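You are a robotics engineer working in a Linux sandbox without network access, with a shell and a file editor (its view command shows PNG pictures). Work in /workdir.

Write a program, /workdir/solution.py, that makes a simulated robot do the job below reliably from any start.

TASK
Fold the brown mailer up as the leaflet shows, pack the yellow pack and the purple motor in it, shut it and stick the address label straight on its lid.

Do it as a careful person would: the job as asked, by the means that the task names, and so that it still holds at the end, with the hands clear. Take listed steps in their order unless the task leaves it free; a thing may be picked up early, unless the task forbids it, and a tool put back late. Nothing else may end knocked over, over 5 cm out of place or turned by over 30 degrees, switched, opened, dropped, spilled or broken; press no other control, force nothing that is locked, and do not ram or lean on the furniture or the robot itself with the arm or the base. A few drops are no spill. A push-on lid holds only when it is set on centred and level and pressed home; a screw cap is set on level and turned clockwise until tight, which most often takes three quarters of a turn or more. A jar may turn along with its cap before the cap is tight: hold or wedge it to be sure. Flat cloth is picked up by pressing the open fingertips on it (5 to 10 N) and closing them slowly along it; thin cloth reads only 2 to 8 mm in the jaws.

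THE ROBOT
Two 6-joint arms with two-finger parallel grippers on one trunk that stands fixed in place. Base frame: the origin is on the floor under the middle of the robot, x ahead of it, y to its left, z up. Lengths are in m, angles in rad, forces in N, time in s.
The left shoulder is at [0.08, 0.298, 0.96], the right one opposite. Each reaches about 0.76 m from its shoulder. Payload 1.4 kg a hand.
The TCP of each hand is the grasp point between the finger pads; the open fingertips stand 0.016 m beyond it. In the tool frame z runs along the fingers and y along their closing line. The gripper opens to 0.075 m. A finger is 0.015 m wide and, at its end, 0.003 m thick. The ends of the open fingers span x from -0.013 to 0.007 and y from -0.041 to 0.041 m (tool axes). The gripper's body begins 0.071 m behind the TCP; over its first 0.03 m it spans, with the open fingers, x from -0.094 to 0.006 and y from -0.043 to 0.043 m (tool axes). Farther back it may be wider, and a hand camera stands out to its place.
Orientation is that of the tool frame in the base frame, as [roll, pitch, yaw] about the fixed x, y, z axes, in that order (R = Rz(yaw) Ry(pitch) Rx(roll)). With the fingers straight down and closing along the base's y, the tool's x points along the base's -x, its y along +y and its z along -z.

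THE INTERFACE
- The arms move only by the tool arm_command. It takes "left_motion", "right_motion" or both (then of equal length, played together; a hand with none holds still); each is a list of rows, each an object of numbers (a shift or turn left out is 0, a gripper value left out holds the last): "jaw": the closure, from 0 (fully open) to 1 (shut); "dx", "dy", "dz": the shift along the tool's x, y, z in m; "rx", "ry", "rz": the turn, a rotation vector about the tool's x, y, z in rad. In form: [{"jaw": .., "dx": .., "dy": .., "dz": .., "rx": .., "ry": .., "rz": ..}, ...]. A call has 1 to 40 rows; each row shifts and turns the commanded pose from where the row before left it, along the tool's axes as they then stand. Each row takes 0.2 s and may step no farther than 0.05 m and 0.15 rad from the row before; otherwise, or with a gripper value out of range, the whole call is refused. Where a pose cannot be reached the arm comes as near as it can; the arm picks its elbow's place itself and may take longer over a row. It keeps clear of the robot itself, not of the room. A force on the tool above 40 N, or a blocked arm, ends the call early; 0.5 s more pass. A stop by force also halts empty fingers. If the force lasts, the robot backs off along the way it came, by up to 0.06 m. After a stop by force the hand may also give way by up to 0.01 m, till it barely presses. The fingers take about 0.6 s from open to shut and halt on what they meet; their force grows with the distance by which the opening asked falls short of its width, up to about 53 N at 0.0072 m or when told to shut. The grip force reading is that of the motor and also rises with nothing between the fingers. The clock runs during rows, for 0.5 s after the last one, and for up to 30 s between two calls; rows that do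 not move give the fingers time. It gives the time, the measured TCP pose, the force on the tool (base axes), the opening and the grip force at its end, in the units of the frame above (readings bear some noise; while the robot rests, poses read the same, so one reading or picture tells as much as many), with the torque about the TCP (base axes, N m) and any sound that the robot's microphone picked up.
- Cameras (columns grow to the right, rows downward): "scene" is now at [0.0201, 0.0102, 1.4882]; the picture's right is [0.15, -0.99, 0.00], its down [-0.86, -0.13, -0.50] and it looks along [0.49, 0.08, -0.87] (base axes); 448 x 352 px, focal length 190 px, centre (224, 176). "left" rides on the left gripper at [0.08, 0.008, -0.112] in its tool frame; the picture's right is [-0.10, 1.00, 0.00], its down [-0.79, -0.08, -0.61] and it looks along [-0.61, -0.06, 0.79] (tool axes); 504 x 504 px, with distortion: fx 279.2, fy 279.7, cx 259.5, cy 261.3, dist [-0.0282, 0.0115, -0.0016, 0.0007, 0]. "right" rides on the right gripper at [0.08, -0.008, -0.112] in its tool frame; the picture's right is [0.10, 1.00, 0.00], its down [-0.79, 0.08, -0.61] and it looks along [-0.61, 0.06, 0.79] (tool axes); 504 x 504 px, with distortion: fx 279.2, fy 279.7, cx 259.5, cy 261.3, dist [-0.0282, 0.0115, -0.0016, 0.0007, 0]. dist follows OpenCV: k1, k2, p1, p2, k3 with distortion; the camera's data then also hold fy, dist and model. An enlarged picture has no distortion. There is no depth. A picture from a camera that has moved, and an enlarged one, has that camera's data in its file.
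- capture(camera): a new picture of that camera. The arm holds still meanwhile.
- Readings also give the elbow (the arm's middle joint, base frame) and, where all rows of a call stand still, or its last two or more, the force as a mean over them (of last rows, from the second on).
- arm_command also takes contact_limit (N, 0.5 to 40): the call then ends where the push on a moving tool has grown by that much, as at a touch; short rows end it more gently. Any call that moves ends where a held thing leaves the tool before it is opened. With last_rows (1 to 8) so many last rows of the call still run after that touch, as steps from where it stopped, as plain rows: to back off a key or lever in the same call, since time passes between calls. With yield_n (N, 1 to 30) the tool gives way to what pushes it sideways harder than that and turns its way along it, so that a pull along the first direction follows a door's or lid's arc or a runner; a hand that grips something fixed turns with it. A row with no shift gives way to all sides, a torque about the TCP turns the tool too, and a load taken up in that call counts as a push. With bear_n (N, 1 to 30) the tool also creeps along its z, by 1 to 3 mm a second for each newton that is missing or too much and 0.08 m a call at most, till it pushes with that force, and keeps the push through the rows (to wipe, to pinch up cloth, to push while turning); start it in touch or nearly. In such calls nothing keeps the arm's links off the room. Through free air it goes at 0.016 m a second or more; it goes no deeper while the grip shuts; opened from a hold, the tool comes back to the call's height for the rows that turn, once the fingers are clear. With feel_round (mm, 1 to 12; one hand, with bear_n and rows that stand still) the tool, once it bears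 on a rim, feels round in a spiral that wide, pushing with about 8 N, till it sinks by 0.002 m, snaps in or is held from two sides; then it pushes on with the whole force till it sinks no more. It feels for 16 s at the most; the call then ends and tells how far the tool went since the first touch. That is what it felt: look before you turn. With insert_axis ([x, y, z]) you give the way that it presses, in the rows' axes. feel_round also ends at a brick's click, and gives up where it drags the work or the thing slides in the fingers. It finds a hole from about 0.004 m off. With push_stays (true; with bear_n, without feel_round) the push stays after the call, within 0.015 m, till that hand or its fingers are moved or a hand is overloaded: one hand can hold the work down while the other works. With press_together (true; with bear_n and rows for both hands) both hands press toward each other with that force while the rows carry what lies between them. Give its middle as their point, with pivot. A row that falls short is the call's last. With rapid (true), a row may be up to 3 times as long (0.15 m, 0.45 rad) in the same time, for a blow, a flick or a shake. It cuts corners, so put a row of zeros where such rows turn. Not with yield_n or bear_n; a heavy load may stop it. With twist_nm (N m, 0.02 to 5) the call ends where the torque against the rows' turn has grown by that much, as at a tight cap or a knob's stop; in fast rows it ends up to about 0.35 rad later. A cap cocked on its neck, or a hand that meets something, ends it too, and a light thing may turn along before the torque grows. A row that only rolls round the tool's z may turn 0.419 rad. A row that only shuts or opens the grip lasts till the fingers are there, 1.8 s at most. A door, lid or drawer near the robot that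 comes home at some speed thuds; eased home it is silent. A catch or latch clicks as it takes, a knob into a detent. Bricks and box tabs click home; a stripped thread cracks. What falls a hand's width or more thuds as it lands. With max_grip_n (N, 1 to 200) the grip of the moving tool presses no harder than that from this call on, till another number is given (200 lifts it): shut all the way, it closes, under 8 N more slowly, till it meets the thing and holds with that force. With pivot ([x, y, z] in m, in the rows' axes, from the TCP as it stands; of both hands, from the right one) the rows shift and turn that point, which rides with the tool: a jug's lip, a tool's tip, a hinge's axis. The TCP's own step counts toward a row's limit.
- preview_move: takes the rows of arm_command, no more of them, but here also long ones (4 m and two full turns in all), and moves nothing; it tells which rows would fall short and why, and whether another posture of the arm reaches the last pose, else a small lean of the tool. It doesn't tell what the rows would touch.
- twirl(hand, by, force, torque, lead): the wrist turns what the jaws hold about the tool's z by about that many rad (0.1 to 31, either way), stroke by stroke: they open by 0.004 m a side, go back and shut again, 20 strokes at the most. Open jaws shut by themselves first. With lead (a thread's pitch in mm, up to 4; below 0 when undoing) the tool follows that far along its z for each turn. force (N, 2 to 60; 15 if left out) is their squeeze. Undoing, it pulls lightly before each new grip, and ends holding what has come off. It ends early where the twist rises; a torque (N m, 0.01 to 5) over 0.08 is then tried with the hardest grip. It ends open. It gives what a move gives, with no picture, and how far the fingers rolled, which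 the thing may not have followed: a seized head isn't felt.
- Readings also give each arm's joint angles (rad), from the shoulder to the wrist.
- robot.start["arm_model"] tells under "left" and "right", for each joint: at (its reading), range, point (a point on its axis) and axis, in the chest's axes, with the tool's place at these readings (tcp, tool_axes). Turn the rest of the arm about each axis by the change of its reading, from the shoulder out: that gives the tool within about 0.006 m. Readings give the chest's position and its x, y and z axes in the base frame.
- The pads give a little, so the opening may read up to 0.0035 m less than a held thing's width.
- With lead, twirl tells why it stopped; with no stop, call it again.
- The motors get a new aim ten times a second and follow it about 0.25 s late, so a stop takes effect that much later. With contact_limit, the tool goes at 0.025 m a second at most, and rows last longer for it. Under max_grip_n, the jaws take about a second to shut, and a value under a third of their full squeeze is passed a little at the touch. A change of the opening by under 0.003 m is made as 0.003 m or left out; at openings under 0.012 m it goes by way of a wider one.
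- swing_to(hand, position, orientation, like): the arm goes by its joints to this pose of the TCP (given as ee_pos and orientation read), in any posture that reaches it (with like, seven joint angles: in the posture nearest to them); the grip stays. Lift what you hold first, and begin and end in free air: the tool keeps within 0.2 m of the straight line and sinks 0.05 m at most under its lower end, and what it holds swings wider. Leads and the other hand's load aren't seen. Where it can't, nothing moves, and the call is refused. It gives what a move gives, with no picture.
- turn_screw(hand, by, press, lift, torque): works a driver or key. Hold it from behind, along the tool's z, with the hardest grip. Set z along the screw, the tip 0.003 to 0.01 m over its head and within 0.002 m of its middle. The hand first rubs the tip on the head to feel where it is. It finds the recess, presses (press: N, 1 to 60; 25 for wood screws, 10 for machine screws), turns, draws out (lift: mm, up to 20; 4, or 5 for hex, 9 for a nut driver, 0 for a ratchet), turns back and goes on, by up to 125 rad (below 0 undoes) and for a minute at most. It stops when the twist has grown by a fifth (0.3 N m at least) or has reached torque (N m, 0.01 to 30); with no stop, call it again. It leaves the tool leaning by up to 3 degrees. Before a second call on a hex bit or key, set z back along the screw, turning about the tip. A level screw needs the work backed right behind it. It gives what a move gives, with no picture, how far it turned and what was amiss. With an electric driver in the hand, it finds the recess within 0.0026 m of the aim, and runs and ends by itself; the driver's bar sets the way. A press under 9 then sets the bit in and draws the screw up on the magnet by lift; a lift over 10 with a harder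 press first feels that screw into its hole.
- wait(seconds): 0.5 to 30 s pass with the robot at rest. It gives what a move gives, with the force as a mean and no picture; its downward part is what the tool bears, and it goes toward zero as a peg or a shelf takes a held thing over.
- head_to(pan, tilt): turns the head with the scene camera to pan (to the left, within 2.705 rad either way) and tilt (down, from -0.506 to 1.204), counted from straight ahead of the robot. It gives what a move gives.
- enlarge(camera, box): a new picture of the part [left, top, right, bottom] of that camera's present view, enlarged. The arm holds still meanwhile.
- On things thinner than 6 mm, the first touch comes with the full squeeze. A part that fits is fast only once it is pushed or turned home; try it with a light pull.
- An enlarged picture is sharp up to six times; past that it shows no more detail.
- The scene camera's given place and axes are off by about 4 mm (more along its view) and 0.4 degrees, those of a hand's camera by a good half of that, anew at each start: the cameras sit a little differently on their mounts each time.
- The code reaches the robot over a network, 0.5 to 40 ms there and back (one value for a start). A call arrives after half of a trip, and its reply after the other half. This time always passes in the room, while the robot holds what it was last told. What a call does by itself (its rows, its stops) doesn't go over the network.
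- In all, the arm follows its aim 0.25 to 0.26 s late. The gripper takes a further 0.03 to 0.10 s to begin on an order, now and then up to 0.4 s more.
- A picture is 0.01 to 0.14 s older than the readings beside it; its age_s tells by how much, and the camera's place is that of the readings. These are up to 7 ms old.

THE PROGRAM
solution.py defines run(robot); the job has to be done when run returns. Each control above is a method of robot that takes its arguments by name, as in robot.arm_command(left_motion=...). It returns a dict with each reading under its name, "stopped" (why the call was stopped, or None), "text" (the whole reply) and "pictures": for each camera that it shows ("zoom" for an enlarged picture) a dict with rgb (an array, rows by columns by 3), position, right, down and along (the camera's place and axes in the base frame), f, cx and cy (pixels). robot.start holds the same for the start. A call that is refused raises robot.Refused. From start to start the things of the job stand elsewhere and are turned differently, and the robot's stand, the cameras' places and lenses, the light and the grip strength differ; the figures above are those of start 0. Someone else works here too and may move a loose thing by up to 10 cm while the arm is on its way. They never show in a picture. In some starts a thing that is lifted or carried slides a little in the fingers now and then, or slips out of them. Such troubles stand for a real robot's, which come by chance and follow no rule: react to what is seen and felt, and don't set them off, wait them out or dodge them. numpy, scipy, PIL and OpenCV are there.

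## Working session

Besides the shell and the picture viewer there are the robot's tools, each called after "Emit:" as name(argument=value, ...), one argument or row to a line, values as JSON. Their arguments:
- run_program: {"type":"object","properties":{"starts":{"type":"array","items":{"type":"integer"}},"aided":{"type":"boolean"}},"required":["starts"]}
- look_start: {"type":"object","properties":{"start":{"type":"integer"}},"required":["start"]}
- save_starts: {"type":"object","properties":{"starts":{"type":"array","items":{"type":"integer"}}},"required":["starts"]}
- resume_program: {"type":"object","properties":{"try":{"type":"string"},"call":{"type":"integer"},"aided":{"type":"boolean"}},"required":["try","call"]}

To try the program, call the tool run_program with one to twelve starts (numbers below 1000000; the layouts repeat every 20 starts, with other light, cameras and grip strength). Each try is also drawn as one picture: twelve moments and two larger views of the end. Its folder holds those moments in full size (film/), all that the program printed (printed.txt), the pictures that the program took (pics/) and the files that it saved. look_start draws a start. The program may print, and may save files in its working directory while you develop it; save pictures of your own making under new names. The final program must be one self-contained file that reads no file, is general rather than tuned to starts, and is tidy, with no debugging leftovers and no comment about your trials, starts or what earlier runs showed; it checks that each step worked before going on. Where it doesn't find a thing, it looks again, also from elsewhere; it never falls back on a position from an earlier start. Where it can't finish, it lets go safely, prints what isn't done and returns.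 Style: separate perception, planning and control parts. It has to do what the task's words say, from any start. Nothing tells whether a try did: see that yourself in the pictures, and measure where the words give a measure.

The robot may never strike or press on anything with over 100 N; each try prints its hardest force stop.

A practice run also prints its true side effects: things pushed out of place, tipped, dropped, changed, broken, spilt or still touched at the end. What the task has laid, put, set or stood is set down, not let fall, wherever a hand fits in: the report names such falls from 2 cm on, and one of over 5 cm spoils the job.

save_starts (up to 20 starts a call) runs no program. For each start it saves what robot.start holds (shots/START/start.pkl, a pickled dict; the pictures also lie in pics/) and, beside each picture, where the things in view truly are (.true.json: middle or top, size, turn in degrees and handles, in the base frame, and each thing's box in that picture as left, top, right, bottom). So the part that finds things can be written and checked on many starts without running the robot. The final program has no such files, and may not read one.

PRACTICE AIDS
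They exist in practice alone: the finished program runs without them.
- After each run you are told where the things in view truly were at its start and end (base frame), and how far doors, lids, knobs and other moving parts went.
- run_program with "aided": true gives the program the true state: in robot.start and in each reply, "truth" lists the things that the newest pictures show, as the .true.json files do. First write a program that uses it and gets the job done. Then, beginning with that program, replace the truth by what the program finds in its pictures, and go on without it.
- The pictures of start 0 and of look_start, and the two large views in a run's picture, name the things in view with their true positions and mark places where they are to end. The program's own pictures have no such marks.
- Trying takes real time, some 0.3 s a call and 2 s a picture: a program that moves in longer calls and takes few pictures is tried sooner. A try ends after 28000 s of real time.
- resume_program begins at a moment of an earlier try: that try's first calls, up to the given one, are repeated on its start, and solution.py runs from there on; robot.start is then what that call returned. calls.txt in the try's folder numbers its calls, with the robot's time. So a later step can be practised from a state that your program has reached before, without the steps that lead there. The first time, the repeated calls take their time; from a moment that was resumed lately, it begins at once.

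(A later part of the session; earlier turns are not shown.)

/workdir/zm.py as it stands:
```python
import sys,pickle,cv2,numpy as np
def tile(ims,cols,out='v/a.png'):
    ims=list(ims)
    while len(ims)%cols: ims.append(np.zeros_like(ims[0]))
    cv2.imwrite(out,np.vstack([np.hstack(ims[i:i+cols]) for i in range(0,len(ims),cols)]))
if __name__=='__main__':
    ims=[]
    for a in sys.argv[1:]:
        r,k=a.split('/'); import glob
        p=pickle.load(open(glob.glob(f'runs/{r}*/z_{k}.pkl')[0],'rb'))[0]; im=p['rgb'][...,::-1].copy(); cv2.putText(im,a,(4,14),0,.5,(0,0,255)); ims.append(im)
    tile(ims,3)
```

Emit:
run_program(
  starts=[56003,56024,56048,56070,56092,56115,56138,56159,56160,56181,56202,56236],
)

```text
start 56003: the program ran to its end; ended at 986 s after 484 calls; force stops 0; side effects: none; picture: runs/096_start56003/film.png
truly, at the start (base frame, m): brown mailer middle [0.415, -0.01, 0.75], turned -90.0 degrees; yellow pack middle [0.58, 0.354, 0.762], turned -41.0 degrees; brown mailer inside top [0.419, -0.01, 0.752], turned -90.0 degrees; purple motor middle [0.569, 0.188, 0.767], turned 68.0 degrees; address label middle [0.418, -0.325, 0.824], turned -90.0 degrees; brown mailer right front ear middle [0.332, -0.112, 0.75], turned to -0.0 degrees (shut 90.0, open 0.0); brown mailer front wall middle [0.331, -0.01, 0.75], turned to 0.0 degrees (shut 90.0, open 0.0); brown mailer right outer wall middle [0.415, -0.126, 0.75], turned to 0.0 degrees (shut 90.0, open 0.0); brown mailer right wall top middle [0.415, -0.162, 0.75], turned to -0.0 degrees (shut 90.0, open 0.0); brown mailer right inner wall middle [0.415, -0.197, 0.75], turned to -0.0 degrees (shut 90.0, open 0.0); brown mailer right back ear middle [0.498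, -0.112, 0.75], turned to 0.0 degrees (shut 90.0, open 0.0); brown mailer left front ear middle [0.332, 0.093, 0.75], turned to -0.0 degrees (shut 90.0, open 0.0); parcel board middle [0.49, -0.01, 0.744], turned -90.0 degrees; brown mailer back wall middle [0.499, -0.01, 0.75], turned to -0.0 degrees (shut 90.0, open 0.0); brown mailer left outer wall middle [0.415, 0.106, 0.75], turned to -0.0 degrees (shut 90.0, open 0.0); label feeder middle [0.461, -0.325, 0.786], turned -90.0 degrees
truly, at the end (base frame, m): purple motor middle [0.444, 0.04, 0.77], turned 10.0 degrees; address label middle [0.457, 0.009, 0.815], turned -85.0 degrees; label feeder middle [0.461, -0.325, 0.786], turned -90.0 degrees; model lighthouse middle [0.59, -0.76, 0.866], turned -90.0 degrees
truly, parts that move: brown mailer right front ear turns from 90 (shut) to 0 (open) degrees: -0 at the start, -9.1 to 165.4 on the way, 89.4 at the end; brown mailer front wall turns from 90 (shut) to 0 (open) degrees: 0 at the start, 0 to 139.5 on the way, 89.2 at the end; brown mailer right outer wall turns from 90 (shut) to 0 (open) degrees: 0 at the start, 0 to 90.4 on the way, 89.6 at the end; brown mailer right wall top turns from 90 (shut) to 0 (open) degrees: -0 at the start, -0 to 98.2 on the way, 89.8 at the end; brown mailer right inner wall turns from 90 (shut) to 0 (open) degrees: -0 at the start, -0 to 111.2 on the way, 89.5 at the end; brown mailer right back ear turns from 90 (shut) to 0 (open) degrees: 0 at the start, -35.1 to 150.6 on the way, 89.5 at the end; brown mailer left front ear turns from 90 (shut) to 0 (open) degrees: -0 at the start, -9.1 to 163.5 on the way, 89.4 at the end; brown mailer back wall turns from 90 (shut) to 0 (open) degrees: -0 at the start, -0 to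 150.1 on the way, 91.2 at the end
The mailer is packed, shut and labelled.

start 56024: the program ran to its end; ended at 1170 s after 577 calls; force stops 0; side effects: none; picture: runs/096_start56024/film.png
truly, at the start (base frame, m): brown mailer middle [0.358, 0.193, 0.75], turned -90.0 degrees; yellow pack middle [0.531, 0.51, 0.762], turned 68.0 degrees; brown mailer inside top [0.362, 0.193, 0.752], turned -90.0 degrees; purple motor middle [0.263, 0.405, 0.767], turned 130.0 degrees; address label middle [0.358, -0.122, 0.824], turned -90.0 degrees; brown mailer right front ear middle [0.275, 0.091, 0.75], turned to -0.0 degrees (shut 90.0, open 0.0); brown mailer right wall top middle [0.357, 0.041, 0.75], turned to -0.0 degrees (shut 90.0, open 0.0); brown mailer right inner wall middle [0.356, 0.006, 0.75], turned to -0.0 degrees (shut 90.0, open 0.0); brown mailer right outer wall middle [0.357, 0.077, 0.75], turned to 0.0 degrees (shut 90.0, open 0.0); label feeder middle [0.401, -0.122, 0.786], turned -90.0 degrees; brown mailer front wall middle [0.274, 0.194, 0.75], turned to 0.0 degrees (shut 90.0, open 0.0); brown mailer right back ear middle [0.44, 0.09, 0.75], turned to 0.0 degrees (shut 90.0, open 0.0); brown mailer left front ear middle [0.276, 0.296, 0.75], turned to -0.0 degrees (shut 90.0, open 0.0); brown mailer left wall top middle [0.359, 0.345, 0.75], turned to -0.0 degrees (shut 90.0, open 0.0); brown mailer left outer wall middle [0.359, 0.309, 0.75], turned to -0.0 degrees (shut 90.0, open 0.0); brown mailer left inner wall middle [0.359, 0.38, 0.75], turned to -0.0 degrees (shut 90.0, open 0.0)
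truly, at the end (base frame, m): brown mailer middle [0.332, 0.119, 0.75], turned -91.0 degrees; brown mailer inside top [0.336, 0.119, 0.752], turned -91.0 degrees; purple motor middle [0.334, 0.144, 0.77], turned 179.0 degrees; address label middle [0.331, 0.123, 0.815], turned -91.0 degrees; model lighthouse middle [0.54, -0.61, 0.866], turned -90.0 degrees; teal platter middle [0.54, -0.61, 0.814], turned -90.0 degrees; brown mailer left wall top middle [0.333, 0.199, 0.815], turned to 91.3 degrees (shut 90.0, open 0.0); brown mailer left outer wall middle [0.333, 0.203, 0.783], turned to 89.6 degrees (shut 90.0, open 0.0); brown mailer left inner wall middle [0.333, 0.196, 0.784], turned to 88.1 degrees (shut 90.0, open 0.0); brown mailer left lid wing middle [0.335, 0.187, 0.79], turned to 100.9 degrees (shut 90.0, open 0.0); label feeder middle [0.401, -0.122, 0.786], turned -91.0 degrees
truly, parts that move: brown mailer right front ear turns from 90 (shut) to 0 (open) degrees: -0 at the start, -13.4 to 161.8 on the way, 89.4 at the end; brown mailer right wall top turns from 90 (shut) to 0 (open) degrees: -0 at the start, -0 to 98.1 on the way, 89.9 at the end; brown mailer right inner wall turns from 90 (shut) to 0 (open) degrees: -0 at the start, -0 to 110.9 on the way, 89.5 at the end; brown mailer right outer wall turns from 90 (shut) to 0 (open) degrees: 0 at the start, 0 to 90.3 on the way, 89.6 at the end; brown mailer front wall turns from 90 (shut) to 0 (open) degrees: 0 at the start, 0 to 140.9 on the way, 89.2 at the end; brown mailer right back ear turns from 90 (shut) to 0 (open) degrees: 0 at the start, -51.4 to 154.6 on the way, 89.5 at the end; brown mailer left front ear turns from 90 (shut) to 0 (open) degrees: -0 at the start, -13.4 to 169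 on the way, 89.4 at the end; brown mailer left wall top turns from 90 (shut) to 0 (open) degrees: -0 at the start, -0 to 98.1 on the way, 91.3 at the end
Trouble: a pose is out of reach
The mailer is packed, shut and labelled.

start 56048: the program ran to its end; ended at 1019 s after 490 calls; force stops 0; side effects: none; picture: runs/096_start56048/film.png
truly, at the start (base frame, m): brown mailer middle [0.413, 0.027, 0.75], turned -89.0 degrees; yellow pack middle [0.518, 0.387, 0.762], turned -144.0 degrees; brown mailer inside top [0.417, 0.027, 0.752], turned -89.0 degrees; purple motor middle [0.363, 0.379, 0.767], turned 159.0 degrees; address label middle [0.42, -0.287, 0.824], turned -89.0 degrees; brown mailer left inner wall middle [0.411, 0.214, 0.75], turned to -0.0 degrees (shut 90.0, open 0.0); brown mailer left wall top middle [0.411, 0.179, 0.75], turned to -0.0 degrees (shut 90.0, open 0.0); brown mailer left front ear middle [0.329, 0.129, 0.75], turned to -0.0 degrees (shut 90.0, open 0.0); brown mailer left outer wall middle [0.412, 0.143, 0.75], turned to -0.0 degrees (shut 90.0, open 0.0); label feeder middle [0.463, -0.287, 0.786], turned -89.0 degrees; brown mailer left back ear middle [0.494, 0.131, 0.75], turned to 0.0 degrees (shut 90.0, open 0.0); brown mailer front wall middle [0.329, 0.026, 0.75], turned to 0.0 degrees (shut 90.0, open 0.0); brown mailer left lid wing middle [0.578, 0.125, 0.75], turned to 0.0 degrees (shut 90.0, open 0.0); parcel board middle [0.488, 0.028, 0.744], turned -89.0 degrees; brown mailer back wall middle [0.497, 0.028, 0.75], turned to -0.0 degrees (shut 90.0, open 0.0); brown mailer right inner wall middle [0.415, -0.159, 0.75], turned to -0.0 degrees (shut 90.0, open 0.0)
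truly, at the end (base frame, m): brown mailer middle [0.357, 0.139, 0.75], turned -91.0 degrees; brown mailer inside top [0.361, 0.138, 0.752], turned -91.0 degrees; purple motor middle [0.358, 0.163, 0.77], turned 177.0 degrees; address label middle [0.362, 0.135, 0.815], turned -93.0 degrees; label feeder middle [0.463, -0.287, 0.786], turned -89.0 degrees; brown mailer left wall top middle [0.359, 0.219, 0.815], turned to 92.3 degrees (shut 90.0, open 0.0); brown mailer left outer wall middle [0.359, 0.222, 0.783], turned to 89.6 degrees (shut 90.0, open 0.0); brown mailer left inner wall middle [0.359, 0.215, 0.784], turned to 87.0 degrees (shut 90.0, open 0.0); brown mailer left lid wing middle [0.36, 0.207, 0.79], turned to 97.2 degrees (shut 90.0, open 0.0); model lighthouse middle [0.59, -0.71, 0.866], turned -90.0 degrees; teal platter middle [0.59, -0.71, 0.814], turned -90.0 degrees
truly, parts that move: brown mailer left inner wall turns from 90 (shut) to 0 (open) degrees: -0 at the start, -0 to 111.5 on the way, 87 at the end; brown mailer left wall top turns from 90 (shut) to 0 (open) degrees: -0 at the start, -0 to 98.2 on the way, 92.3 at the end; brown mailer left front ear turns from 90 (shut) to 0 (open) degrees: -0 at the start, -13.4 to 169.5 on the way, 89.5 at the end; brown mailer left outer wall turns from 90 (shut) to 0 (open) degrees: -0 at the start, -0 to 90.3 on the way, 89.6 at the end; brown mailer left back ear turns from 90 (shut) to 0 (open) degrees: 0 at the start, -55 to 163.8 on the way, 89.5 at the end; brown mailer front wall turns from 90 (shut) to 0 (open) degrees: 0 at the start, 0 to 141.1 on the way, 89.2 at the end; brown mailer left lid wing turns from 90 (shut) to 0 (open) degrees: 0 at the start, -2.8 to 163.7 on the way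, 97.2 at the end; brown mailer back wall turns from 90 (shut) to 0 (open) degrees: -0 at the start, -0 to 155.3 on the way, 91.1 at the end
The mailer is packed, shut and labelled.

start 56070: the program ran to its end; ended at 1160 s after 546 calls; force stops 0; side effects: none; picture: runs/096_start56070/film.png
truly, at the start (base frame, m): brown mailer middle [0.478, 0.103, 0.75], turned -151.0 degrees; yellow pack middle [0.351, 0.312, 0.762], turned 62.0 degrees; brown mailer inside top [0.48, 0.1, 0.752], turned -151.0 degrees; purple motor middle [0.451, 0.385, 0.767], turned 141.0 degrees; address label middle [0.412, -0.273, 0.824], turned -90.0 degrees; brown mailer right inner wall middle [0.314, 0.014, 0.75], turned to -0.0 degrees (shut 90.0, open 0.0); brown mailer right wall top middle [0.345, 0.03, 0.75], turned to -0.0 degrees (shut 90.0, open 0.0); brown mailer right outer wall middle [0.377, 0.048, 0.75], turned to 0.0 degrees (shut 90.0, open 0.0); brown mailer right back ear middle [0.428, -0.018, 0.75], turned to 0.0 degrees (shut 90.0, open 0.0); brown mailer right front ear middle [0.349, 0.126, 0.75], turned to -0.0 degrees (shut 90.0, open 0.0); brown mailer right lid wing middle [0.474, -0.088, 0.75], turned to 0.0 degrees (shut 90.0, open 0.0); brown mailer front wall middle [0.438, 0.177, 0.75], turned to 0.0 degrees (shut 90.0, open 0.0); parcel board middle [0.483, 0.042, 0.744], turned -90.0 degrees; label feeder middle [0.455, -0.273, 0.786], turned -90.0 degrees; brown mailer back wall middle [0.519, 0.029, 0.75], turned to -0.0 degrees (shut 90.0, open 0.0); brown mailer left front ear middle [0.529, 0.225, 0.75], turned to -0.0 degrees (shut 90.0, open 0.0)
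truly, at the end (base frame, m): brown mailer middle [0.358, -0.105, 0.75], turned -90.0 degrees; purple motor middle [0.359, -0.081, 0.77], turned -179.0 degrees; address label middle [0.36, -0.106, 0.815], turned -90.0 degrees; label feeder middle [0.455, -0.273, 0.786], turned -90.0 degrees; brown mailer right wall top middle [0.358, -0.185, 0.816], turned to 89.7 degrees (shut 90.0, open 0.0); brown mailer right outer wall middle [0.358, -0.189, 0.783], turned to 89.6 degrees (shut 90.0, open 0.0); brown mailer right inner wall middle [0.358, -0.182, 0.784], turned to 89.7 degrees (shut 90.0, open 0.0); brown mailer right lid wing middle [0.36, -0.173, 0.79], turned to 99.4 degrees (shut 90.0, open 0.0); brown mailer right back ear middle [0.386, -0.185, 0.781], turned to 89.5 degrees (shut 90.0, open 0.0); brown mailer lid middle [0.358, -0.105, 0.813], turned to 91.5 degrees (shut 90.0, open 0.0); brown mailer front wall middle [0.306, -0.105, 0.783], turned to 89.2 degrees (shut 90.0, open 0.0); brown mailer tuck flap middle [0.309, -0.105, 0.782], turned to 88.1 degrees (shut 90.0, open 0.0); model lighthouse middle [0.59, -0.71, 0.866], turned -90.0 degrees; teal platter middle [0.59, -0.71, 0.814], turned -90.0 degrees; brown mailer back wall middle [0.409, -0.105, 0.783], turned to 91.2 degrees (shut 90.0, open 0.0)
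truly, parts that move: brown mailer right inner wall turns from 90 (shut) to 0 (open) degrees: -0 at the start, -0 to 109.3 on the way, 89.7 at the end; brown mailer right wall top turns from 90 (shut) to 0 (open) degrees: -0 at the start, -0 to 98.2 on the way, 89.7 at the end; brown mailer right outer wall turns from 90 (shut) to 0 (open) degrees: 0 at the start, 0 to 90.4 on the way, 89.6 at the end; brown mailer right back ear turns from 90 (shut) to 0 (open) degrees: 0 at the start, -29.2 to 152.6 on the way, 89.5 at the end; brown mailer right front ear turns from 90 (shut) to 0 (open) degrees: -0 at the start, -12.4 to 166.8 on the way, 89.4 at the end; brown mailer right lid wing turns from 90 (shut) to 0 (open) degrees: 0 at the start, 0 to 167.3 on the way, 99.4 at the end; brown mailer front wall turns from 90 (shut) to 0 (open) degrees: 0 at the start, 0 to 140.9 on the way, 89.2 at the end; brown mailer back wall turns from 90 (shut) to 0 (open) degrees: -0 at the start, -0 to 148.7 on the way, 91.2 at the end
The mailer is packed, shut and labelled.

start 56092: the program ran to its end; ended at 1006 s after 479 calls; force stops 0; side effects: none; picture: runs/096_start56092/film.png
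truly, at the start (base frame, m): brown mailer middle [0.357, 0.029, 0.75], turned -91.0 degrees; yellow pack middle [0.504, 0.251, 0.762], turned -137.0 degrees; brown mailer inside top [0.361, 0.029, 0.752], turned -91.0 degrees; purple motor middle [0.288, 0.35, 0.767], turned 112.0 degrees; address label middle [0.355, -0.286, 0.824], turned -91.0 degrees; brown mailer right front ear middle [0.273, -0.072, 0.75], turned to -0.0 degrees (shut 90.0, open 0.0); brown mailer left inner wall middle [0.36, 0.216, 0.75], turned to -0.0 degrees (shut 90.0, open 0.0); brown mailer left wall top middle [0.359, 0.181, 0.75], turned to -0.0 degrees (shut 90.0, open 0.0); brown mailer left outer wall middle [0.359, 0.145, 0.75], turned to -0.0 degrees (shut 90.0, open 0.0); brown mailer front wall middle [0.273, 0.031, 0.75], turned to 0.0 degrees (shut 90.0, open 0.0); brown mailer right outer wall middle [0.355, -0.087, 0.75], turned to 0.0 degrees (shut 90.0, open 0.0); brown mailer left front ear middle [0.276, 0.133, 0.75], turned to -0.0 degrees (shut 90.0, open 0.0); brown mailer right wall top middle [0.355, -0.122, 0.75], turned to -0.0 degrees (shut 90.0, open 0.0); brown mailer right inner wall middle [0.354, -0.157, 0.75], turned to -0.0 degrees (shut 90.0, open 0.0); brown mailer left back ear middle [0.441, 0.131, 0.75], turned to 0.0 degrees (shut 90.0, open 0.0); brown mailer right back ear middle [0.438, -0.074, 0.75], turned to 0.0 degrees (shut 90.0, open 0.0)
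truly, at the end (base frame, m): purple motor middle [0.447, 0.015, 0.77], turned 172.0 degrees; address label middle [0.442, -0.01, 0.815], turned -98.0 degrees; label feeder middle [0.398, -0.286, 0.786], turned -91.0 degrees; model lighthouse middle [0.54, -0.71, 0.866], turned -90.0 degrees; teal platter middle [0.54, -0.71, 0.814], turned -90.0 degrees; brown mailer right wall top middle [0.431, -0.089, 0.815], turned to 90.4 degrees (shut 90.0, open 0.0)
truly, parts that move: brown mailer right front ear turns from 90 (shut) to 0 (open) degrees: -0 at the start, -13.4 to 168.3 on the way, 89.4 at the end; brown mailer left inner wall turns from 90 (shut) to 0 (open) degrees: -0 at the start, -0 to 111.1 on the way, 89 at the end; brown mailer left wall top turns from 90 (shut) to 0 (open) degrees: -0 at the start, -0.1 to 98.7 on the way, 90.3 at the end; brown mailer left outer wall turns from 90 (shut) to 0 (open) degrees: -0 at the start, -0 to 90.3 on the way, 89.6 at the end; brown mailer front wall turns from 90 (shut) to 0 (open) degrees: 0 at the start, 0 to 141.4 on the way, 89.2 at the end; brown mailer right outer wall turns from 90 (shut) to 0 (open) degrees: 0 at the start, 0 to 90.4 on the way, 89.6 at the end; brown mailer left front ear turns from 90 (shut) to 0 (open) degrees: -0 at the start, -13.4 to 164 on the way, 89.4 at the end; brown mailer right wall top turns from 90 (shut) to 0 (open) degrees: -0 at the start, -0 to 98.2 on the way, 90.4 at the end
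The mailer is packed, shut and labelled.

start 56115: the program ran to its end; ended at 1138 s after 536 calls; force stops 0; side effects: none; picture: runs/096_start56115/film.png
truly, at the start (base frame, m): brown mailer middle [0.359, 0.187, 0.75], turned -104.0 degrees; yellow pack middle [0.533, 0.365, 0.762], turned -111.0 degrees; brown mailer inside top [0.363, 0.186, 0.752], turned -104.0 degrees; purple motor middle [0.467, 0.465, 0.767], turned 154.0 degrees; address label middle [0.365, -0.217, 0.824], turned -90.0 degrees; brown mailer left front ear middle [0.304, 0.307, 0.75], turned to -0.0 degrees (shut 90.0, open 0.0); brown mailer front wall middle [0.278, 0.207, 0.75], turned to 0.0 degrees (shut 90.0, open 0.0); brown mailer right wall top middle [0.323, 0.04, 0.75], turned to -0.0 degrees (shut 90.0, open 0.0); brown mailer right inner wall middle [0.314, 0.006, 0.75], turned to -0.0 degrees (shut 90.0, open 0.0); brown mailer right front ear middle [0.254, 0.107, 0.75], turned to -0.0 degrees (shut 90.0, open 0.0); brown mailer right outer wall middle [0.331, 0.075, 0.75], turned to 0.0 degrees (shut 90.0, open 0.0); brown mailer left outer wall middle [0.387, 0.3, 0.75], turned to -0.0 degrees (shut 90.0, open 0.0); brown mailer left wall top middle [0.396, 0.335, 0.75], turned to -0.0 degrees (shut 90.0, open 0.0); brown mailer left inner wall middle [0.404, 0.368, 0.75], turned to -0.0 degrees (shut 90.0, open 0.0); brown mailer right back ear middle [0.415, 0.068, 0.75], turned to 0.0 degrees (shut 90.0, open 0.0); parcel board middle [0.439, 0.097, 0.744], turned -90.0 degrees
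truly, at the end (base frame, m): brown mailer middle [0.466, -0.006, 0.75], turned -92.0 degrees; purple motor middle [0.469, 0.019, 0.77], turned 179.0 degrees; address label middle [0.467, -0.006, 0.815], turned -92.0 degrees; label feeder middle [0.408, -0.217, 0.786], turned -91.0 degrees; model lighthouse middle [0.54, -0.66, 0.866], turned -90.0 degrees; teal platter middle [0.54, -0.66, 0.814], turned -90.0 degrees
truly, parts that move: brown mailer left front ear turns from 90 (shut) to 0 (open) degrees: -0 at the start, -12 to 169.2 on the way, 89.4 at the end; brown mailer front wall turns from 90 (shut) to 0 (open) degrees: 0 at the start, -0.1 to 140.7 on the way, 89.2 at the end; brown mailer right wall top turns from 90 (shut) to 0 (open) degrees: -0 at the start, -0 to 98.2 on the way, 90.1 at the end; brown mailer right inner wall turns from 90 (shut) to 0 (open) degrees: -0 at the start, -0 to 111 on the way, 89.2 at the end; brown mailer right front ear turns from 90 (shut) to 0 (open) degrees: -0 at the start, -12 to 162.8 on the way, 89.4 at the end; brown mailer right outer wall turns from 90 (shut) to 0 (open) degrees: 0 at the start, 0 to 90.4 on the way, 89.6 at the end; brown mailer left outer wall turns from 90 (shut) to 0 (open) degrees: -0 at the start, -0 to 90.4 on the way, 89.6 at the end; brown mailer left wall top turns from 90 (shut) to 0 (open) degrees: -0 at the start, -0.2 to 98 on the way, 90.6 at the end
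Trouble: the jaws slid off the lid
The mailer is packed, shut and labelled.

start 56138: the program ran to its end; ended at 1014 s after 492 calls; force stops 0; side effects: none; picture: runs/096_start56138/film.png
truly, at the start (base frame, m): brown mailer middle [0.456, -0.061, 0.75], turned -90.0 degrees; yellow pack middle [0.659, 0.127, 0.762], turned 132.0 degrees; brown mailer inside top [0.46, -0.061, 0.752], turned -90.0 degrees; purple motor middle [0.438, 0.282, 0.767], turned -167.0 degrees; address label middle [0.461, -0.376, 0.824], turned -90.0 degrees; brown mailer left front ear middle [0.373, 0.041, 0.75], turned to -0.0 degrees (shut 90.0, open 0.0); brown mailer right front ear middle [0.374, -0.164, 0.75], turned to -0.0 degrees (shut 90.0, open 0.0); brown mailer left inner wall middle [0.455, 0.126, 0.75], turned to -0.0 degrees (shut 90.0, open 0.0); brown mailer left wall top middle [0.456, 0.091, 0.75], turned to -0.0 degrees (shut 90.0, open 0.0); brown mailer left outer wall middle [0.456, 0.055, 0.75], turned to -0.0 degrees (shut 90.0, open 0.0); brown mailer front wall middle [0.373, -0.061, 0.75], turned to 0.0 degrees (shut 90.0, open 0.0); brown mailer right outer wall middle [0.457, -0.177, 0.75], turned to 0.0 degrees (shut 90.0, open 0.0); brown mailer right wall top middle [0.457, -0.213, 0.75], turned to -0.0 degrees (shut 90.0, open 0.0); brown mailer right inner wall middle [0.457, -0.248, 0.75], turned to -0.0 degrees (shut 90.0, open 0.0); brown mailer left back ear middle [0.538, 0.042, 0.75], turned to 0.0 degrees (shut 90.0, open 0.0); brown mailer right back ear middle [0.54, -0.163, 0.75], turned to 0.0 degrees (shut 90.0, open 0.0)
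truly, at the end (base frame, m): brown mailer middle [0.454, -0.008, 0.75], turned -96.0 degrees; purple motor middle [0.461, 0.018, 0.77], turned 178.0 degrees; address label middle [0.45, -0.008, 0.815], turned -95.0 degrees; label feeder middle [0.504, -0.376, 0.786], turned -90.0 degrees
truly, parts that move: brown mailer left front ear turns from 90 (shut) to 0 (open) degrees: -0 at the start, -14.1 to 169.7 on the way, 89.5 at the end; brown mailer right front ear turns from 90 (shut) to 0 (open) degrees: -0 at the start, -14.1 to 168.2 on the way, 89.4 at the end; brown mailer left inner wall turns from 90 (shut) to 0 (open) degrees: -0 at the start, -0 to 109 on the way, 88.8 at the end; brown mailer left wall top turns from 90 (shut) to 0 (open) degrees: -0 at the start, -0.2 to 97.9 on the way, 90.6 at the end; brown mailer left outer wall turns from 90 (shut) to 0 (open) degrees: -0 at the start, -0 to 90.4 on the way, 89.6 at the end; brown mailer front wall turns from 90 (shut) to 0 (open) degrees: 0 at the start, 0 to 141.7 on the way, 89.2 at the end; brown mailer right outer wall turns from 90 (shut) to 0 (open) degrees: 0 at the start, 0 to 90.3 on the way, 89.6 at the end; brown mailer right wall top turns from 90 (shut) to 0 (open) degrees: -0 at the start, -0 to 97.9 on the way, 89.9 at the end
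The mailer is packed, shut and labelled.

start 56159: the program ran to its end; ended at 1067 s after 518 calls; force stops 0; side effects: none; picture: runs/096_start56159/film.png
truly, at the start (base frame, m): brown mailer middle [0.402, -0.1, 0.75], turned -69.0 degrees; yellow pack middle [0.479, 0.215, 0.762], turned 52.0 degrees; brown mailer inside top [0.406, -0.098, 0.752], turned -69.0 degrees; purple motor middle [0.346, 0.281, 0.767], turned 150.0 degrees; address label middle [0.414, -0.394, 0.824], turned -89.0 degrees; brown mailer left inner wall middle [0.334, 0.074, 0.75], turned to -0.0 degrees (shut 90.0, open 0.0); brown mailer left wall top middle [0.347, 0.042, 0.75], turned to -0.0 degrees (shut 90.0, open 0.0); brown mailer left outer wall middle [0.36, 0.008, 0.75], turned to -0.0 degrees (shut 90.0, open 0.0); brown mailer left front ear middle [0.288, -0.034, 0.75], turned to -0.0 degrees (shut 90.0, open 0.0); brown mailer left back ear middle [0.442, 0.026, 0.75], turned to 0.0 degrees (shut 90.0, open 0.0); brown mailer front wall middle [0.324, -0.13, 0.75], turned to 0.0 degrees (shut 90.0, open 0.0); brown mailer right front ear middle [0.362, -0.225, 0.75], turned to -0.0 degrees (shut 90.0, open 0.0); brown mailer right outer wall middle [0.444, -0.208, 0.75], turned to 0.0 degrees (shut 90.0, open 0.0); brown mailer left lid wing middle [0.522, 0.05, 0.75], turned to 0.0 degrees (shut 90.0, open 0.0); brown mailer right wall top middle [0.457, -0.241, 0.75], turned to -0.0 degrees (shut 90.0, open 0.0); brown mailer back wall middle [0.48, -0.069, 0.75], turned to -0.0 degrees (shut 90.0, open 0.0)
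truly, at the end (base frame, m): brown mailer middle [0.44, -0.003, 0.75], turned -97.0 degrees; purple motor middle [0.446, 0.022, 0.77], turned 172.0 degrees; address label middle [0.441, -0.002, 0.815], turned -98.0 degrees; label feeder middle [0.457, -0.393, 0.786], turned -89.0 degrees
truly, parts that move: brown mailer left inner wall turns from 90 (shut) to 0 (open) degrees: -0 at the start, -0 to 112.2 on the way, 87.1 at the end; brown mailer left wall top turns from 90 (shut) to 0 (open) degrees: -0 at the start, -0.1 to 98.1 on the way, 92.3 at the end; brown mailer left outer wall turns from 90 (shut) to 0 (open) degrees: -0 at the start, -0.3 to 90.4 on the way, 89.6 at the end; brown mailer left front ear turns from 90 (shut) to 0 (open) degrees: -0 at the start, -11.7 to 166.6 on the way, 89.5 at the end; brown mailer left back ear turns from 90 (shut) to 0 (open) degrees: 0 at the start, -43.7 to 160.2 on the way, 89.5 at the end; brown mailer front wall turns from 90 (shut) to 0 (open) degrees: 0 at the start, 0 to 140.6 on the way, 89.2 at the end; brown mailer right front ear turns from 90 (shut) to 0 (open) degrees: -0 at the start, -11.7 to 168.3 on the way, 89.5 at the end; brown mailer right outer wall turns from 90 (shut) to 0 (open) degrees: 0 at the start, 0 to 90.3 on the way, 89.6 at the end
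The mailer is packed, shut and labelled.

start 56160: the program ran to its end; ended at 973 s after 478 calls; force stops 0; side effects: none; picture: runs/096_start56160/film.png
truly, at the start (base frame, m): brown mailer middle [0.392, 0.072, 0.75], turned -72.0 degrees; yellow pack middle [0.349, 0.377, 0.762], turned -173.0 degrees; brown mailer inside top [0.395, 0.073, 0.752], turned -72.0 degrees; purple motor middle [0.447, 0.414, 0.767], turned 127.0 degrees; address label middle [0.41, -0.261, 0.824], turned -90.0 degrees; brown mailer left inner wall middle [0.334, 0.25, 0.75], turned to -0.0 degrees (shut 90.0, open 0.0); brown mailer left wall top middle [0.345, 0.217, 0.75], turned to -0.0 degrees (shut 90.0, open 0.0); brown mailer left outer wall middle [0.356, 0.182, 0.75], turned to -0.0 degrees (shut 90.0, open 0.0); brown mailer left front ear middle [0.282, 0.144, 0.75], turned to -0.0 degrees (shut 90.0, open 0.0); brown mailer right front ear middle [0.345, -0.051, 0.75], turned to -0.0 degrees (shut 90.0, open 0.0); brown mailer left back ear middle [0.439, 0.195, 0.75], turned to 0.0 degrees (shut 90.0, open 0.0); brown mailer front wall middle [0.312, 0.046, 0.75], turned to 0.0 degrees (shut 90.0, open 0.0); brown mailer right outer wall middle [0.427, -0.038, 0.75], turned to 0.0 degrees (shut 90.0, open 0.0); brown mailer right wall top middle [0.439, -0.072, 0.75], turned to -0.0 degrees (shut 90.0, open 0.0); brown mailer right inner wall middle [0.449, -0.106, 0.75], turned to -0.0 degrees (shut 90.0, open 0.0); brown mailer left lid wing middle [0.52, 0.214, 0.75], turned to 0.0 degrees (shut 90.0, open 0.0)
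truly, at the end (base frame, m): purple motor middle [0.468, 0.054, 0.77], turned -176.0 degrees; address label middle [0.471, 0.027, 0.815], turned -84.0 degrees; label feeder middle [0.453, -0.26, 0.786], turned -90.0 degrees; model lighthouse middle [0.59, -0.71, 0.866], turned -90.0 degrees; teal platter middle [0.59, -0.71, 0.814], turned -90.0 degrees
truly, parts that move: brown mailer left inner wall turns from 90 (shut) to 0 (open) degrees: -0 at the start, -0 to 108.5 on the way, 88.8 at the end; brown mailer left wall top turns from 90 (shut) to 0 (open) degrees: -0 at the start, -0 to 98 on the way, 90.6 at the end; brown mailer left outer wall turns from 90 (shut) to 0 (open) degrees: -0 at the start, -0 to 90.3 on the way, 89.6 at the end; brown mailer left front ear turns from 90 (shut) to 0 (open) degrees: -0 at the start, -12.4 to 171 on the way, 89.4 at the end; brown mailer right front ear turns from 90 (shut) to 0 (open) degrees: -0 at the start, -12.4 to 165.4 on the way, 89.4 at the end; brown mailer left back ear turns from 90 (shut) to 0 (open) degrees: 0 at the start, -49 to 158.9 on the way, 89.5 at the end; brown mailer front wall turns from 90 (shut) to 0 (open) degrees: 0 at the start, -0.1 to 140.6 on the way, 89.2 at the end; brown mailer right outer wall turns from 90 (shut) to 0 (open) degrees: 0 at the start, 0 to 90.4 on the way, 89.6 at the end
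The mailer is packed, shut and labelled.

start 56181: the program ran to its end; ended at 1069 s after 540 calls; force stops 0; side effects: none; picture: runs/096_start56181/film.png
truly, at the start (base frame, m): brown mailer middle [0.465, -0.06, 0.75], turned -90.0 degrees; yellow pack middle [0.567, 0.15, 0.762], turned 59.0 degrees; brown mailer inside top [0.469, -0.06, 0.752], turned -90.0 degrees; purple motor middle [0.603, 0.314, 0.767], turned 2.0 degrees; address label middle [0.468, -0.375, 0.824], turned -90.0 degrees; brown mailer right front ear middle [0.383, -0.162, 0.75], turned to -0.0 degrees (shut 90.0, open 0.0); brown mailer front wall middle [0.381, -0.06, 0.75], turned to 0.0 degrees (shut 90.0, open 0.0); brown mailer right outer wall middle [0.465, -0.176, 0.75], turned to 0.0 degrees (shut 90.0, open 0.0); brown mailer right wall top middle [0.465, -0.212, 0.75], turned to -0.0 degrees (shut 90.0, open 0.0); brown mailer left front ear middle [0.382, 0.043, 0.75], turned to -0.0 degrees (shut 90.0, open 0.0); brown mailer right inner wall middle [0.465, -0.247, 0.75], turned to -0.0 degrees (shut 90.0, open 0.0); brown mailer left outer wall middle [0.465, 0.056, 0.75], turned to -0.0 degrees (shut 90.0, open 0.0); brown mailer right back ear middle [0.548, -0.162, 0.75], turned to 0.0 degrees (shut 90.0, open 0.0); parcel board middle [0.54, -0.06, 0.744], turned -90.0 degrees; brown mailer back wall middle [0.549, -0.06, 0.75], turned to -0.0 degrees (shut 90.0, open 0.0); brown mailer left wall top middle [0.465, 0.092, 0.75], turned to -0.0 degrees (shut 90.0, open 0.0)
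truly, at the end (base frame, m): brown mailer middle [0.41, -0.115, 0.75], turned -85.0 degrees; purple motor middle [0.402, -0.092, 0.77], turned 8.0 degrees; address label middle [0.412, -0.115, 0.815], turned -85.0 degrees; label feeder middle [0.511, -0.375, 0.786], turned -90.0 degrees; brown mailer right wall top middle [0.417, -0.195, 0.816], turned to 90.0 degrees (shut 90.0, open 0.0); brown mailer right outer wall middle [0.417, -0.198, 0.783], turned to 89.6 degrees (shut 90.0, open 0.0); brown mailer right inner wall middle [0.416, -0.191, 0.784], turned to 89.4 degrees (shut 90.0, open 0.0); brown mailer right lid wing middle [0.417, -0.184, 0.79], turned to 95.9 degrees (shut 90.0, open 0.0); brown mailer front wall middle [0.358, -0.119, 0.783], turned to 89.2 degrees (shut 90.0, open 0.0); brown mailer lid middle [0.41, -0.115, 0.813], turned to 91.5 degrees (shut 90.0, open 0.0); brown mailer back wall middle [0.461, -0.111, 0.783], turned to 91.2 degrees (shut 90.0, open 0.0)
truly, parts that move: brown mailer right front ear turns from 90 (shut) to 0 (open) degrees: -0 at the start, -13.5 to 166.3 on the way, 89.4 at the end; brown mailer front wall turns from 90 (shut) to 0 (open) degrees: 0 at the start, 0 to 141.5 on the way, 89.2 at the end; brown mailer right outer wall turns from 90 (shut) to 0 (open) degrees: 0 at the start, 0 to 90.4 on the way, 89.6 at the end; brown mailer right wall top turns from 90 (shut) to 0 (open) degrees: -0 at the start, -0 to 98.2 on the way, 90 at the end; brown mailer left front ear turns from 90 (shut) to 0 (open) degrees: -0 at the start, -13.5 to 170.4 on the way, 89.4 at the end; brown mailer right inner wall turns from 90 (shut) to 0 (open) degrees: -0 at the start, -0 to 101 on the way, 89.4 at the end; brown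 mailer left outer wall turns from 90 (shut) to 0 (open) degrees: -0 at the start, -0 to 90.4 on the way, 89.6 at the end; brown mailer right back ear turns from 90 (shut) to 0 (open) degrees: 0 at the start, -50.8 to 151.7 on the way, 89.5 at the end
Trouble: the pack has been moved
The mailer is packed, shut and labelled.

start 56202: the program ran to its end; ended at 1124 s after 514 calls; force stops 0; side effects: none; picture: runs/096_start56202/film.png
truly, at the start (base frame, m): brown mailer middle [0.483, 0.034, 0.75], turned 43.0 degrees; yellow pack middle [0.574, 0.303, 0.762], turned -67.0 degrees; brown mailer inside top [0.481, 0.037, 0.752], turned 43.0 degrees; purple motor middle [0.33, 0.331, 0.767], turned 87.0 degrees; address label middle [0.416, -0.242, 0.824], turned -90.0 degrees; brown mailer tuck flap middle [0.316, 0.213, 0.75], turned to -0.0 degrees (shut 90.0, open 0.0); brown mailer lid middle [0.37, 0.156, 0.75], turned to -0.0 degrees (shut 90.0, open 0.0); brown mailer right lid wing middle [0.44, 0.221, 0.75], turned to 0.0 degrees (shut 90.0, open 0.0); brown mailer back wall middle [0.426, 0.096, 0.75], turned to -0.0 degrees (shut 90.0, open 0.0); brown mailer left lid wing middle [0.3, 0.09, 0.75], turned to 0.0 degrees (shut 90.0, open 0.0); brown mailer right back ear middle [0.502, 0.164, 0.75], turned to 0.0 degrees (shut 90.0, open 0.0); brown mailer left back ear middle [0.352, 0.024, 0.75], turned to 0.0 degrees (shut 90.0, open 0.0); parcel board middle [0.487, 0.073, 0.744], turned -90.0 degrees; label feeder middle [0.459, -0.242, 0.786], turned -90.0 degrees; brown mailer right outer wall middle [0.568, 0.113, 0.75], turned to 0.0 degrees (shut 90.0, open 0.0); brown mailer right wall top middle [0.594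, 0.138, 0.75], turned to -0.0 degrees (shut 90.0, open 0.0)
truly, at the end (base frame, m): purple motor middle [0.462, 0.014, 0.77], turned 176.0 degrees; address label middle [0.456, -0.014, 0.815], turned -94.0 degrees; label feeder middle [0.459, -0.242, 0.786], turned -90.0 degrees; model lighthouse middle [0.59, -0.71, 0.866], turned -90.0 degrees; teal platter middle [0.59, -0.71, 0.814], turned -90.0 degrees
truly, parts that move: brown mailer tuck flap turns from 90 (shut) to 0 (open) degrees: -0 at the start, -3.4 to 115.2 on the way, 88.1 at the end; brown mailer lid turns from 90 (shut) to 0 (open) degrees: -0 at the start, -7.2 to 91.5 on the way, 91.5 at the end; brown mailer right lid wing turns from 90 (shut) to 0 (open) degrees: 0 at the start, -0.4 to 167.2 on the way, 99.1 at the end; brown mailer back wall turns from 90 (shut) to 0 (open) degrees: -0 at the start, -0 to 150.1 on the way, 91.2 at the end; brown mailer left lid wing turns from 90 (shut) to 0 (open) degrees: 0 at the start, 0 to 164.4 on the way, 97.7 at the end; brown mailer right back ear turns from 90 (shut) to 0 (open) degrees: 0 at the start, -17.7 to 154.9 on the way, 89.5 at the end; brown mailer left back ear turns from 90 (shut) to 0 (open) degrees: 0 at the start, -35.8 to 151.9 on the way, 89.5 at the end; brown mailer right outer wall turns from 90 (shut) to 0 (open) degrees: 0 at the start, 0 to 90.3 on the way, 89.6 at the end
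The mailer is packed, shut and labelled.

start 56236: the program ran to its end; ended at 1083 s after 513 calls; force stops 0; side effects: none; picture: runs/096_start56236/film.png
truly, at the start (base frame, m): brown mailer middle [0.463, 0.169, 0.75], turned -91.0 degrees; yellow pack middle [0.624, 0.355, 0.762], turned -179.0 degrees; brown mailer inside top [0.467, 0.169, 0.752], turned -91.0 degrees; purple motor middle [0.509, 0.501, 0.767], turned -86.0 degrees; address label middle [0.463, -0.146, 0.824], turned -91.0 degrees; brown mailer right front ear middle [0.379, 0.068, 0.75], turned to -0.0 degrees (shut 90.0, open 0.0); brown mailer right wall top middle [0.462, 0.018, 0.75], turned to -0.0 degrees (shut 90.0, open 0.0); brown mailer right inner wall middle [0.461, -0.017, 0.75], turned to -0.0 degrees (shut 90.0, open 0.0); brown mailer left front ear middle [0.381, 0.273, 0.75], turned to -0.0 degrees (shut 90.0, open 0.0); brown mailer right outer wall middle [0.462, 0.053, 0.75], turned to 0.0 degrees (shut 90.0, open 0.0); brown mailer front wall middle [0.379, 0.17, 0.75], turned to 0.0 degrees (shut 90.0, open 0.0); brown mailer left inner wall middle [0.465, 0.356, 0.75], turned to -0.0 degrees (shut 90.0, open 0.0); brown mailer left wall top middle [0.464, 0.321, 0.75], turned to -0.0 degrees (shut 90.0, open 0.0); brown mailer left outer wall middle [0.464, 0.285, 0.75], turned to -0.0 degrees (shut 90.0, open 0.0); label feeder middle [0.506, -0.146, 0.786], turned -91.0 degrees; brown mailer right back ear middle [0.545, 0.066, 0.75], turned to 0.0 degrees (shut 90.0, open 0.0)
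truly, at the end (base frame, m): purple motor middle [0.498, 0.045, 0.77], turned 179.0 degrees; address label middle [0.495, 0.021, 0.815], turned -89.0 degrees; model lighthouse middle [0.64, -0.61, 0.866], turned -90.0 degrees; teal platter middle [0.64, -0.61, 0.814], turned -90.0 degrees
truly, parts that move: brown mailer right front ear turns from 90 (shut) to 0 (open) degrees: -0 at the start, -17.5 to 166.4 on the way, 89.5 at the end; brown mailer right wall top turns from 90 (shut) to 0 (open) degrees: -0 at the start, -0 to 98.1 on the way, 90.8 at the end; brown mailer right inner wall turns from 90 (shut) to 0 (open) degrees: -0 at the start, -0 to 110.1 on the way, 88.5 at the end; brown mailer left front ear turns from 90 (shut) to 0 (open) degrees: -0 at the start, -17.5 to 172 on the way, 89.5 at the end; brown mailer right outer wall turns from 90 (shut) to 0 (open) degrees: 0 at the start, 0 to 90.4 on the way, 89.6 at the end; brown mailer front wall turns from 90 (shut) to 0 (open) degrees: 0 at the start, 0 to 142.7 on the way, 89.2 at the end; brown mailer left inner wall turns from 90 (shut) to 0 (open) degrees: -0 at the start, -0 to 109.1 on the way, 87.5 at the end; brown mailer left wall top turns from 90 (shut) to 0 (open) degrees: -0 at the start, -0.3 to 97.9 on the way, 91.8 at the end
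The mailer is packed, shut and labelled.
```

```bash
cd /workdir; ls runs/096_start56003 runs/096_start56003/film; ls runs/096_start56003/pics | grep png | tail -30 | tr '\n' ' '; tail -5 runs/096_start56003/calls.txt | cut -c1-200; cat pv.py
```

```text
runs/096_start56003:
calls.txt
film
film.png
pics
printed.txt
solution.py

runs/096_start56003/film:
00_0s.png
01_40s.png
02_70s.png
03_111s.png
04_138s.png
05_219s.png
06_281s.png
07_402s.png
08_532s.png
09_730s.png
10_859s.png
11_986s.png
392_zoom.png 394_zoom.png 396_left.png 406_zoom.png 418_zoom.png 419_zoom.png 421_zoom.png 431_zoom.png 432_zoom.png 434_zoom.png 444_zoom.png 445_zoom.png 447_zoom.png 458_zoom.png 459_zoom.png 462_zoom.png 470_zoom.png 471_zoom.png 473_zoom.png 483_zoom.png 484_zoom.png 485_zoom.png 487_zoom.png 489_right.png 499_zoom.png 512_zoom.png 513_zoom.png 516_zoom.png 534_zoom.png 535_zoom.png 480 980.2 s wait
481 981.9 s arm_command
482 985.7 s arm_command
483 985.7 s enlarge
484 986.4 s enlarge
"""pv.py RUN_start n1 n2 ... : montage of saved pictures"""
import sys,pickle,cv2,numpy as np
from zm import tile
ims=[]
for n in sys.argv[2:]:
    p=pickle.load(open(f'runs/{sys.argv[1]}/p_{int(n):03d}.pkl','rb'))[0]; im=cv2.imdecode(p['rgb'],1)[...,::-1].copy(); im=cv2.resize(im,(448,352)); cv2.putText(im,n,(4,14),0,.5,(0,0,255)); ims.append(im)
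tile(ims,min(3,len(ims)))
```

View /workdir/runs/096_start56003/film.png

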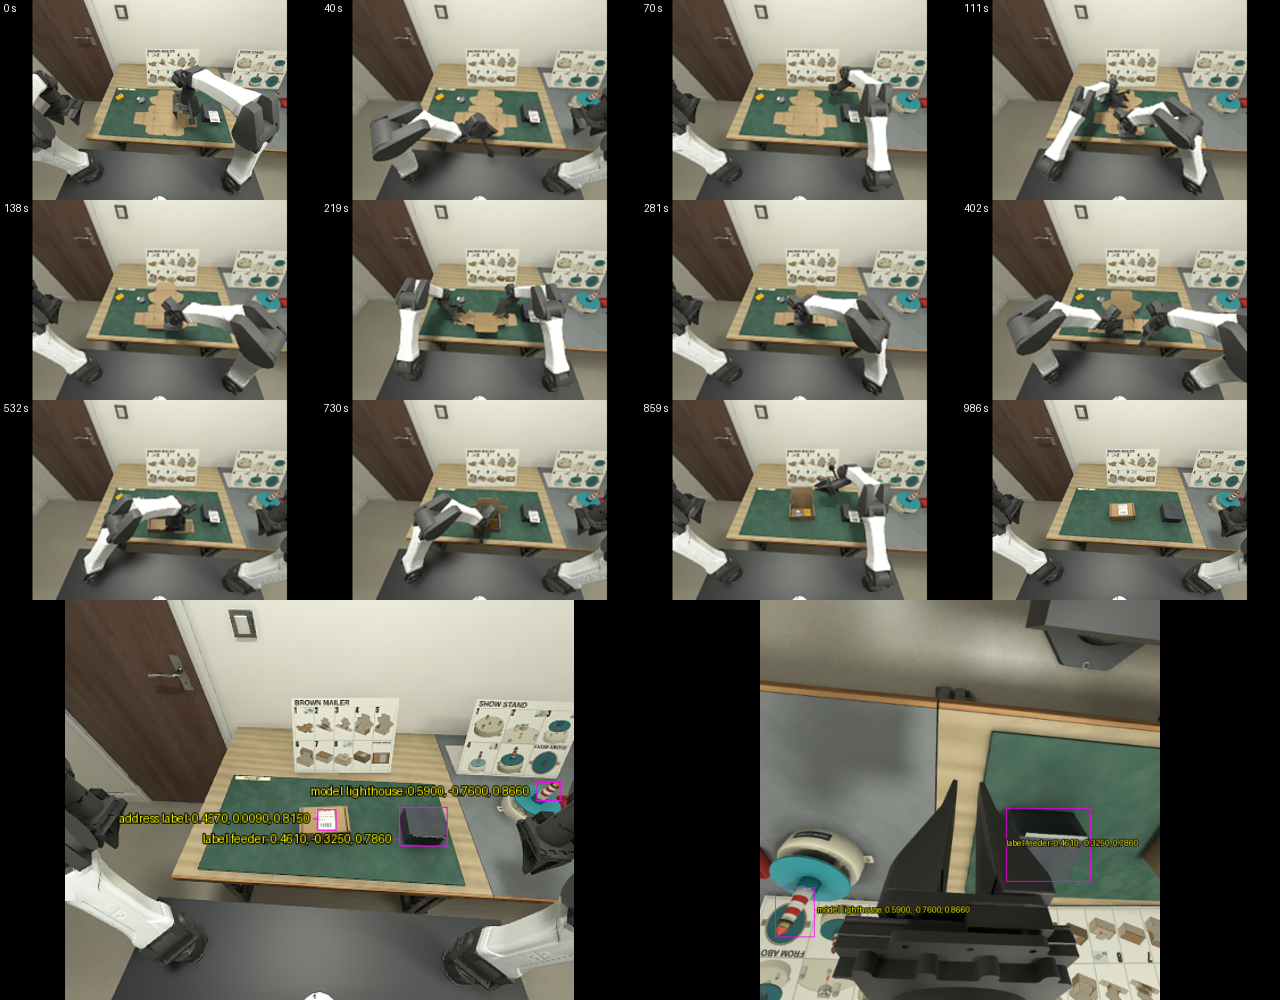

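```bash
cd /workdir && cat > ends.py <<'EOF'
"""ends.py RUN : montage of last open view (v/open.png) and end view (v/end.png)"""
import sys,glob,cv2,numpy as np,json,re
R=sys.argv[1]; A=[];B=[]
for d in sorted(glob.glob(f'runs/{R}_start*')):
    z=sorted(glob.glob(d+'/pics/*_zoom.png'),key=lambda f:int(f.split('/')[-1].split('_')[0]))
    f=[json.load(open(p[:-4]+'.json'))['f'] for p in z]
    close=[p for p,x,y in zip(z,f,f[1:]) if x>1.15*y]
    def crop(p):
        im=cv2.imread(p); h,w=im.shape[:2]; im=im[int(h*.16):int(h*.84),int(w*.2):int(w*.8)]
        im=cv2.resize(im,(360,320),interpolation=cv2.INTER_CUBIC); cv2.putText(im,d.split('start')[1]+' '+p.split('/')[-1][:3],(4,16),0,.55,(0,255,255),2); return im
    B.append(crop(close[-1]))
    for p in close[::-1]:
        b,g,r=cv2.split(cv2.imread(p).astype(np.float32))
        if ((1.5*g-b-.5*r>.13*(r+g+b+30))&(r>g)).sum()>500: break
    A.append(crop(p))
for n,I in (('open',A),('end',B)):
    I=I+[0*I[0]]*(-len(I)%4)
    cv2.imwrite(f'v/{n}{R}.png',np.vstack([np.hstack(I[k:k+4]) for k in range(0,len(I),4)]))
EOF
python ends.py 096
```

```text
(no output)
```

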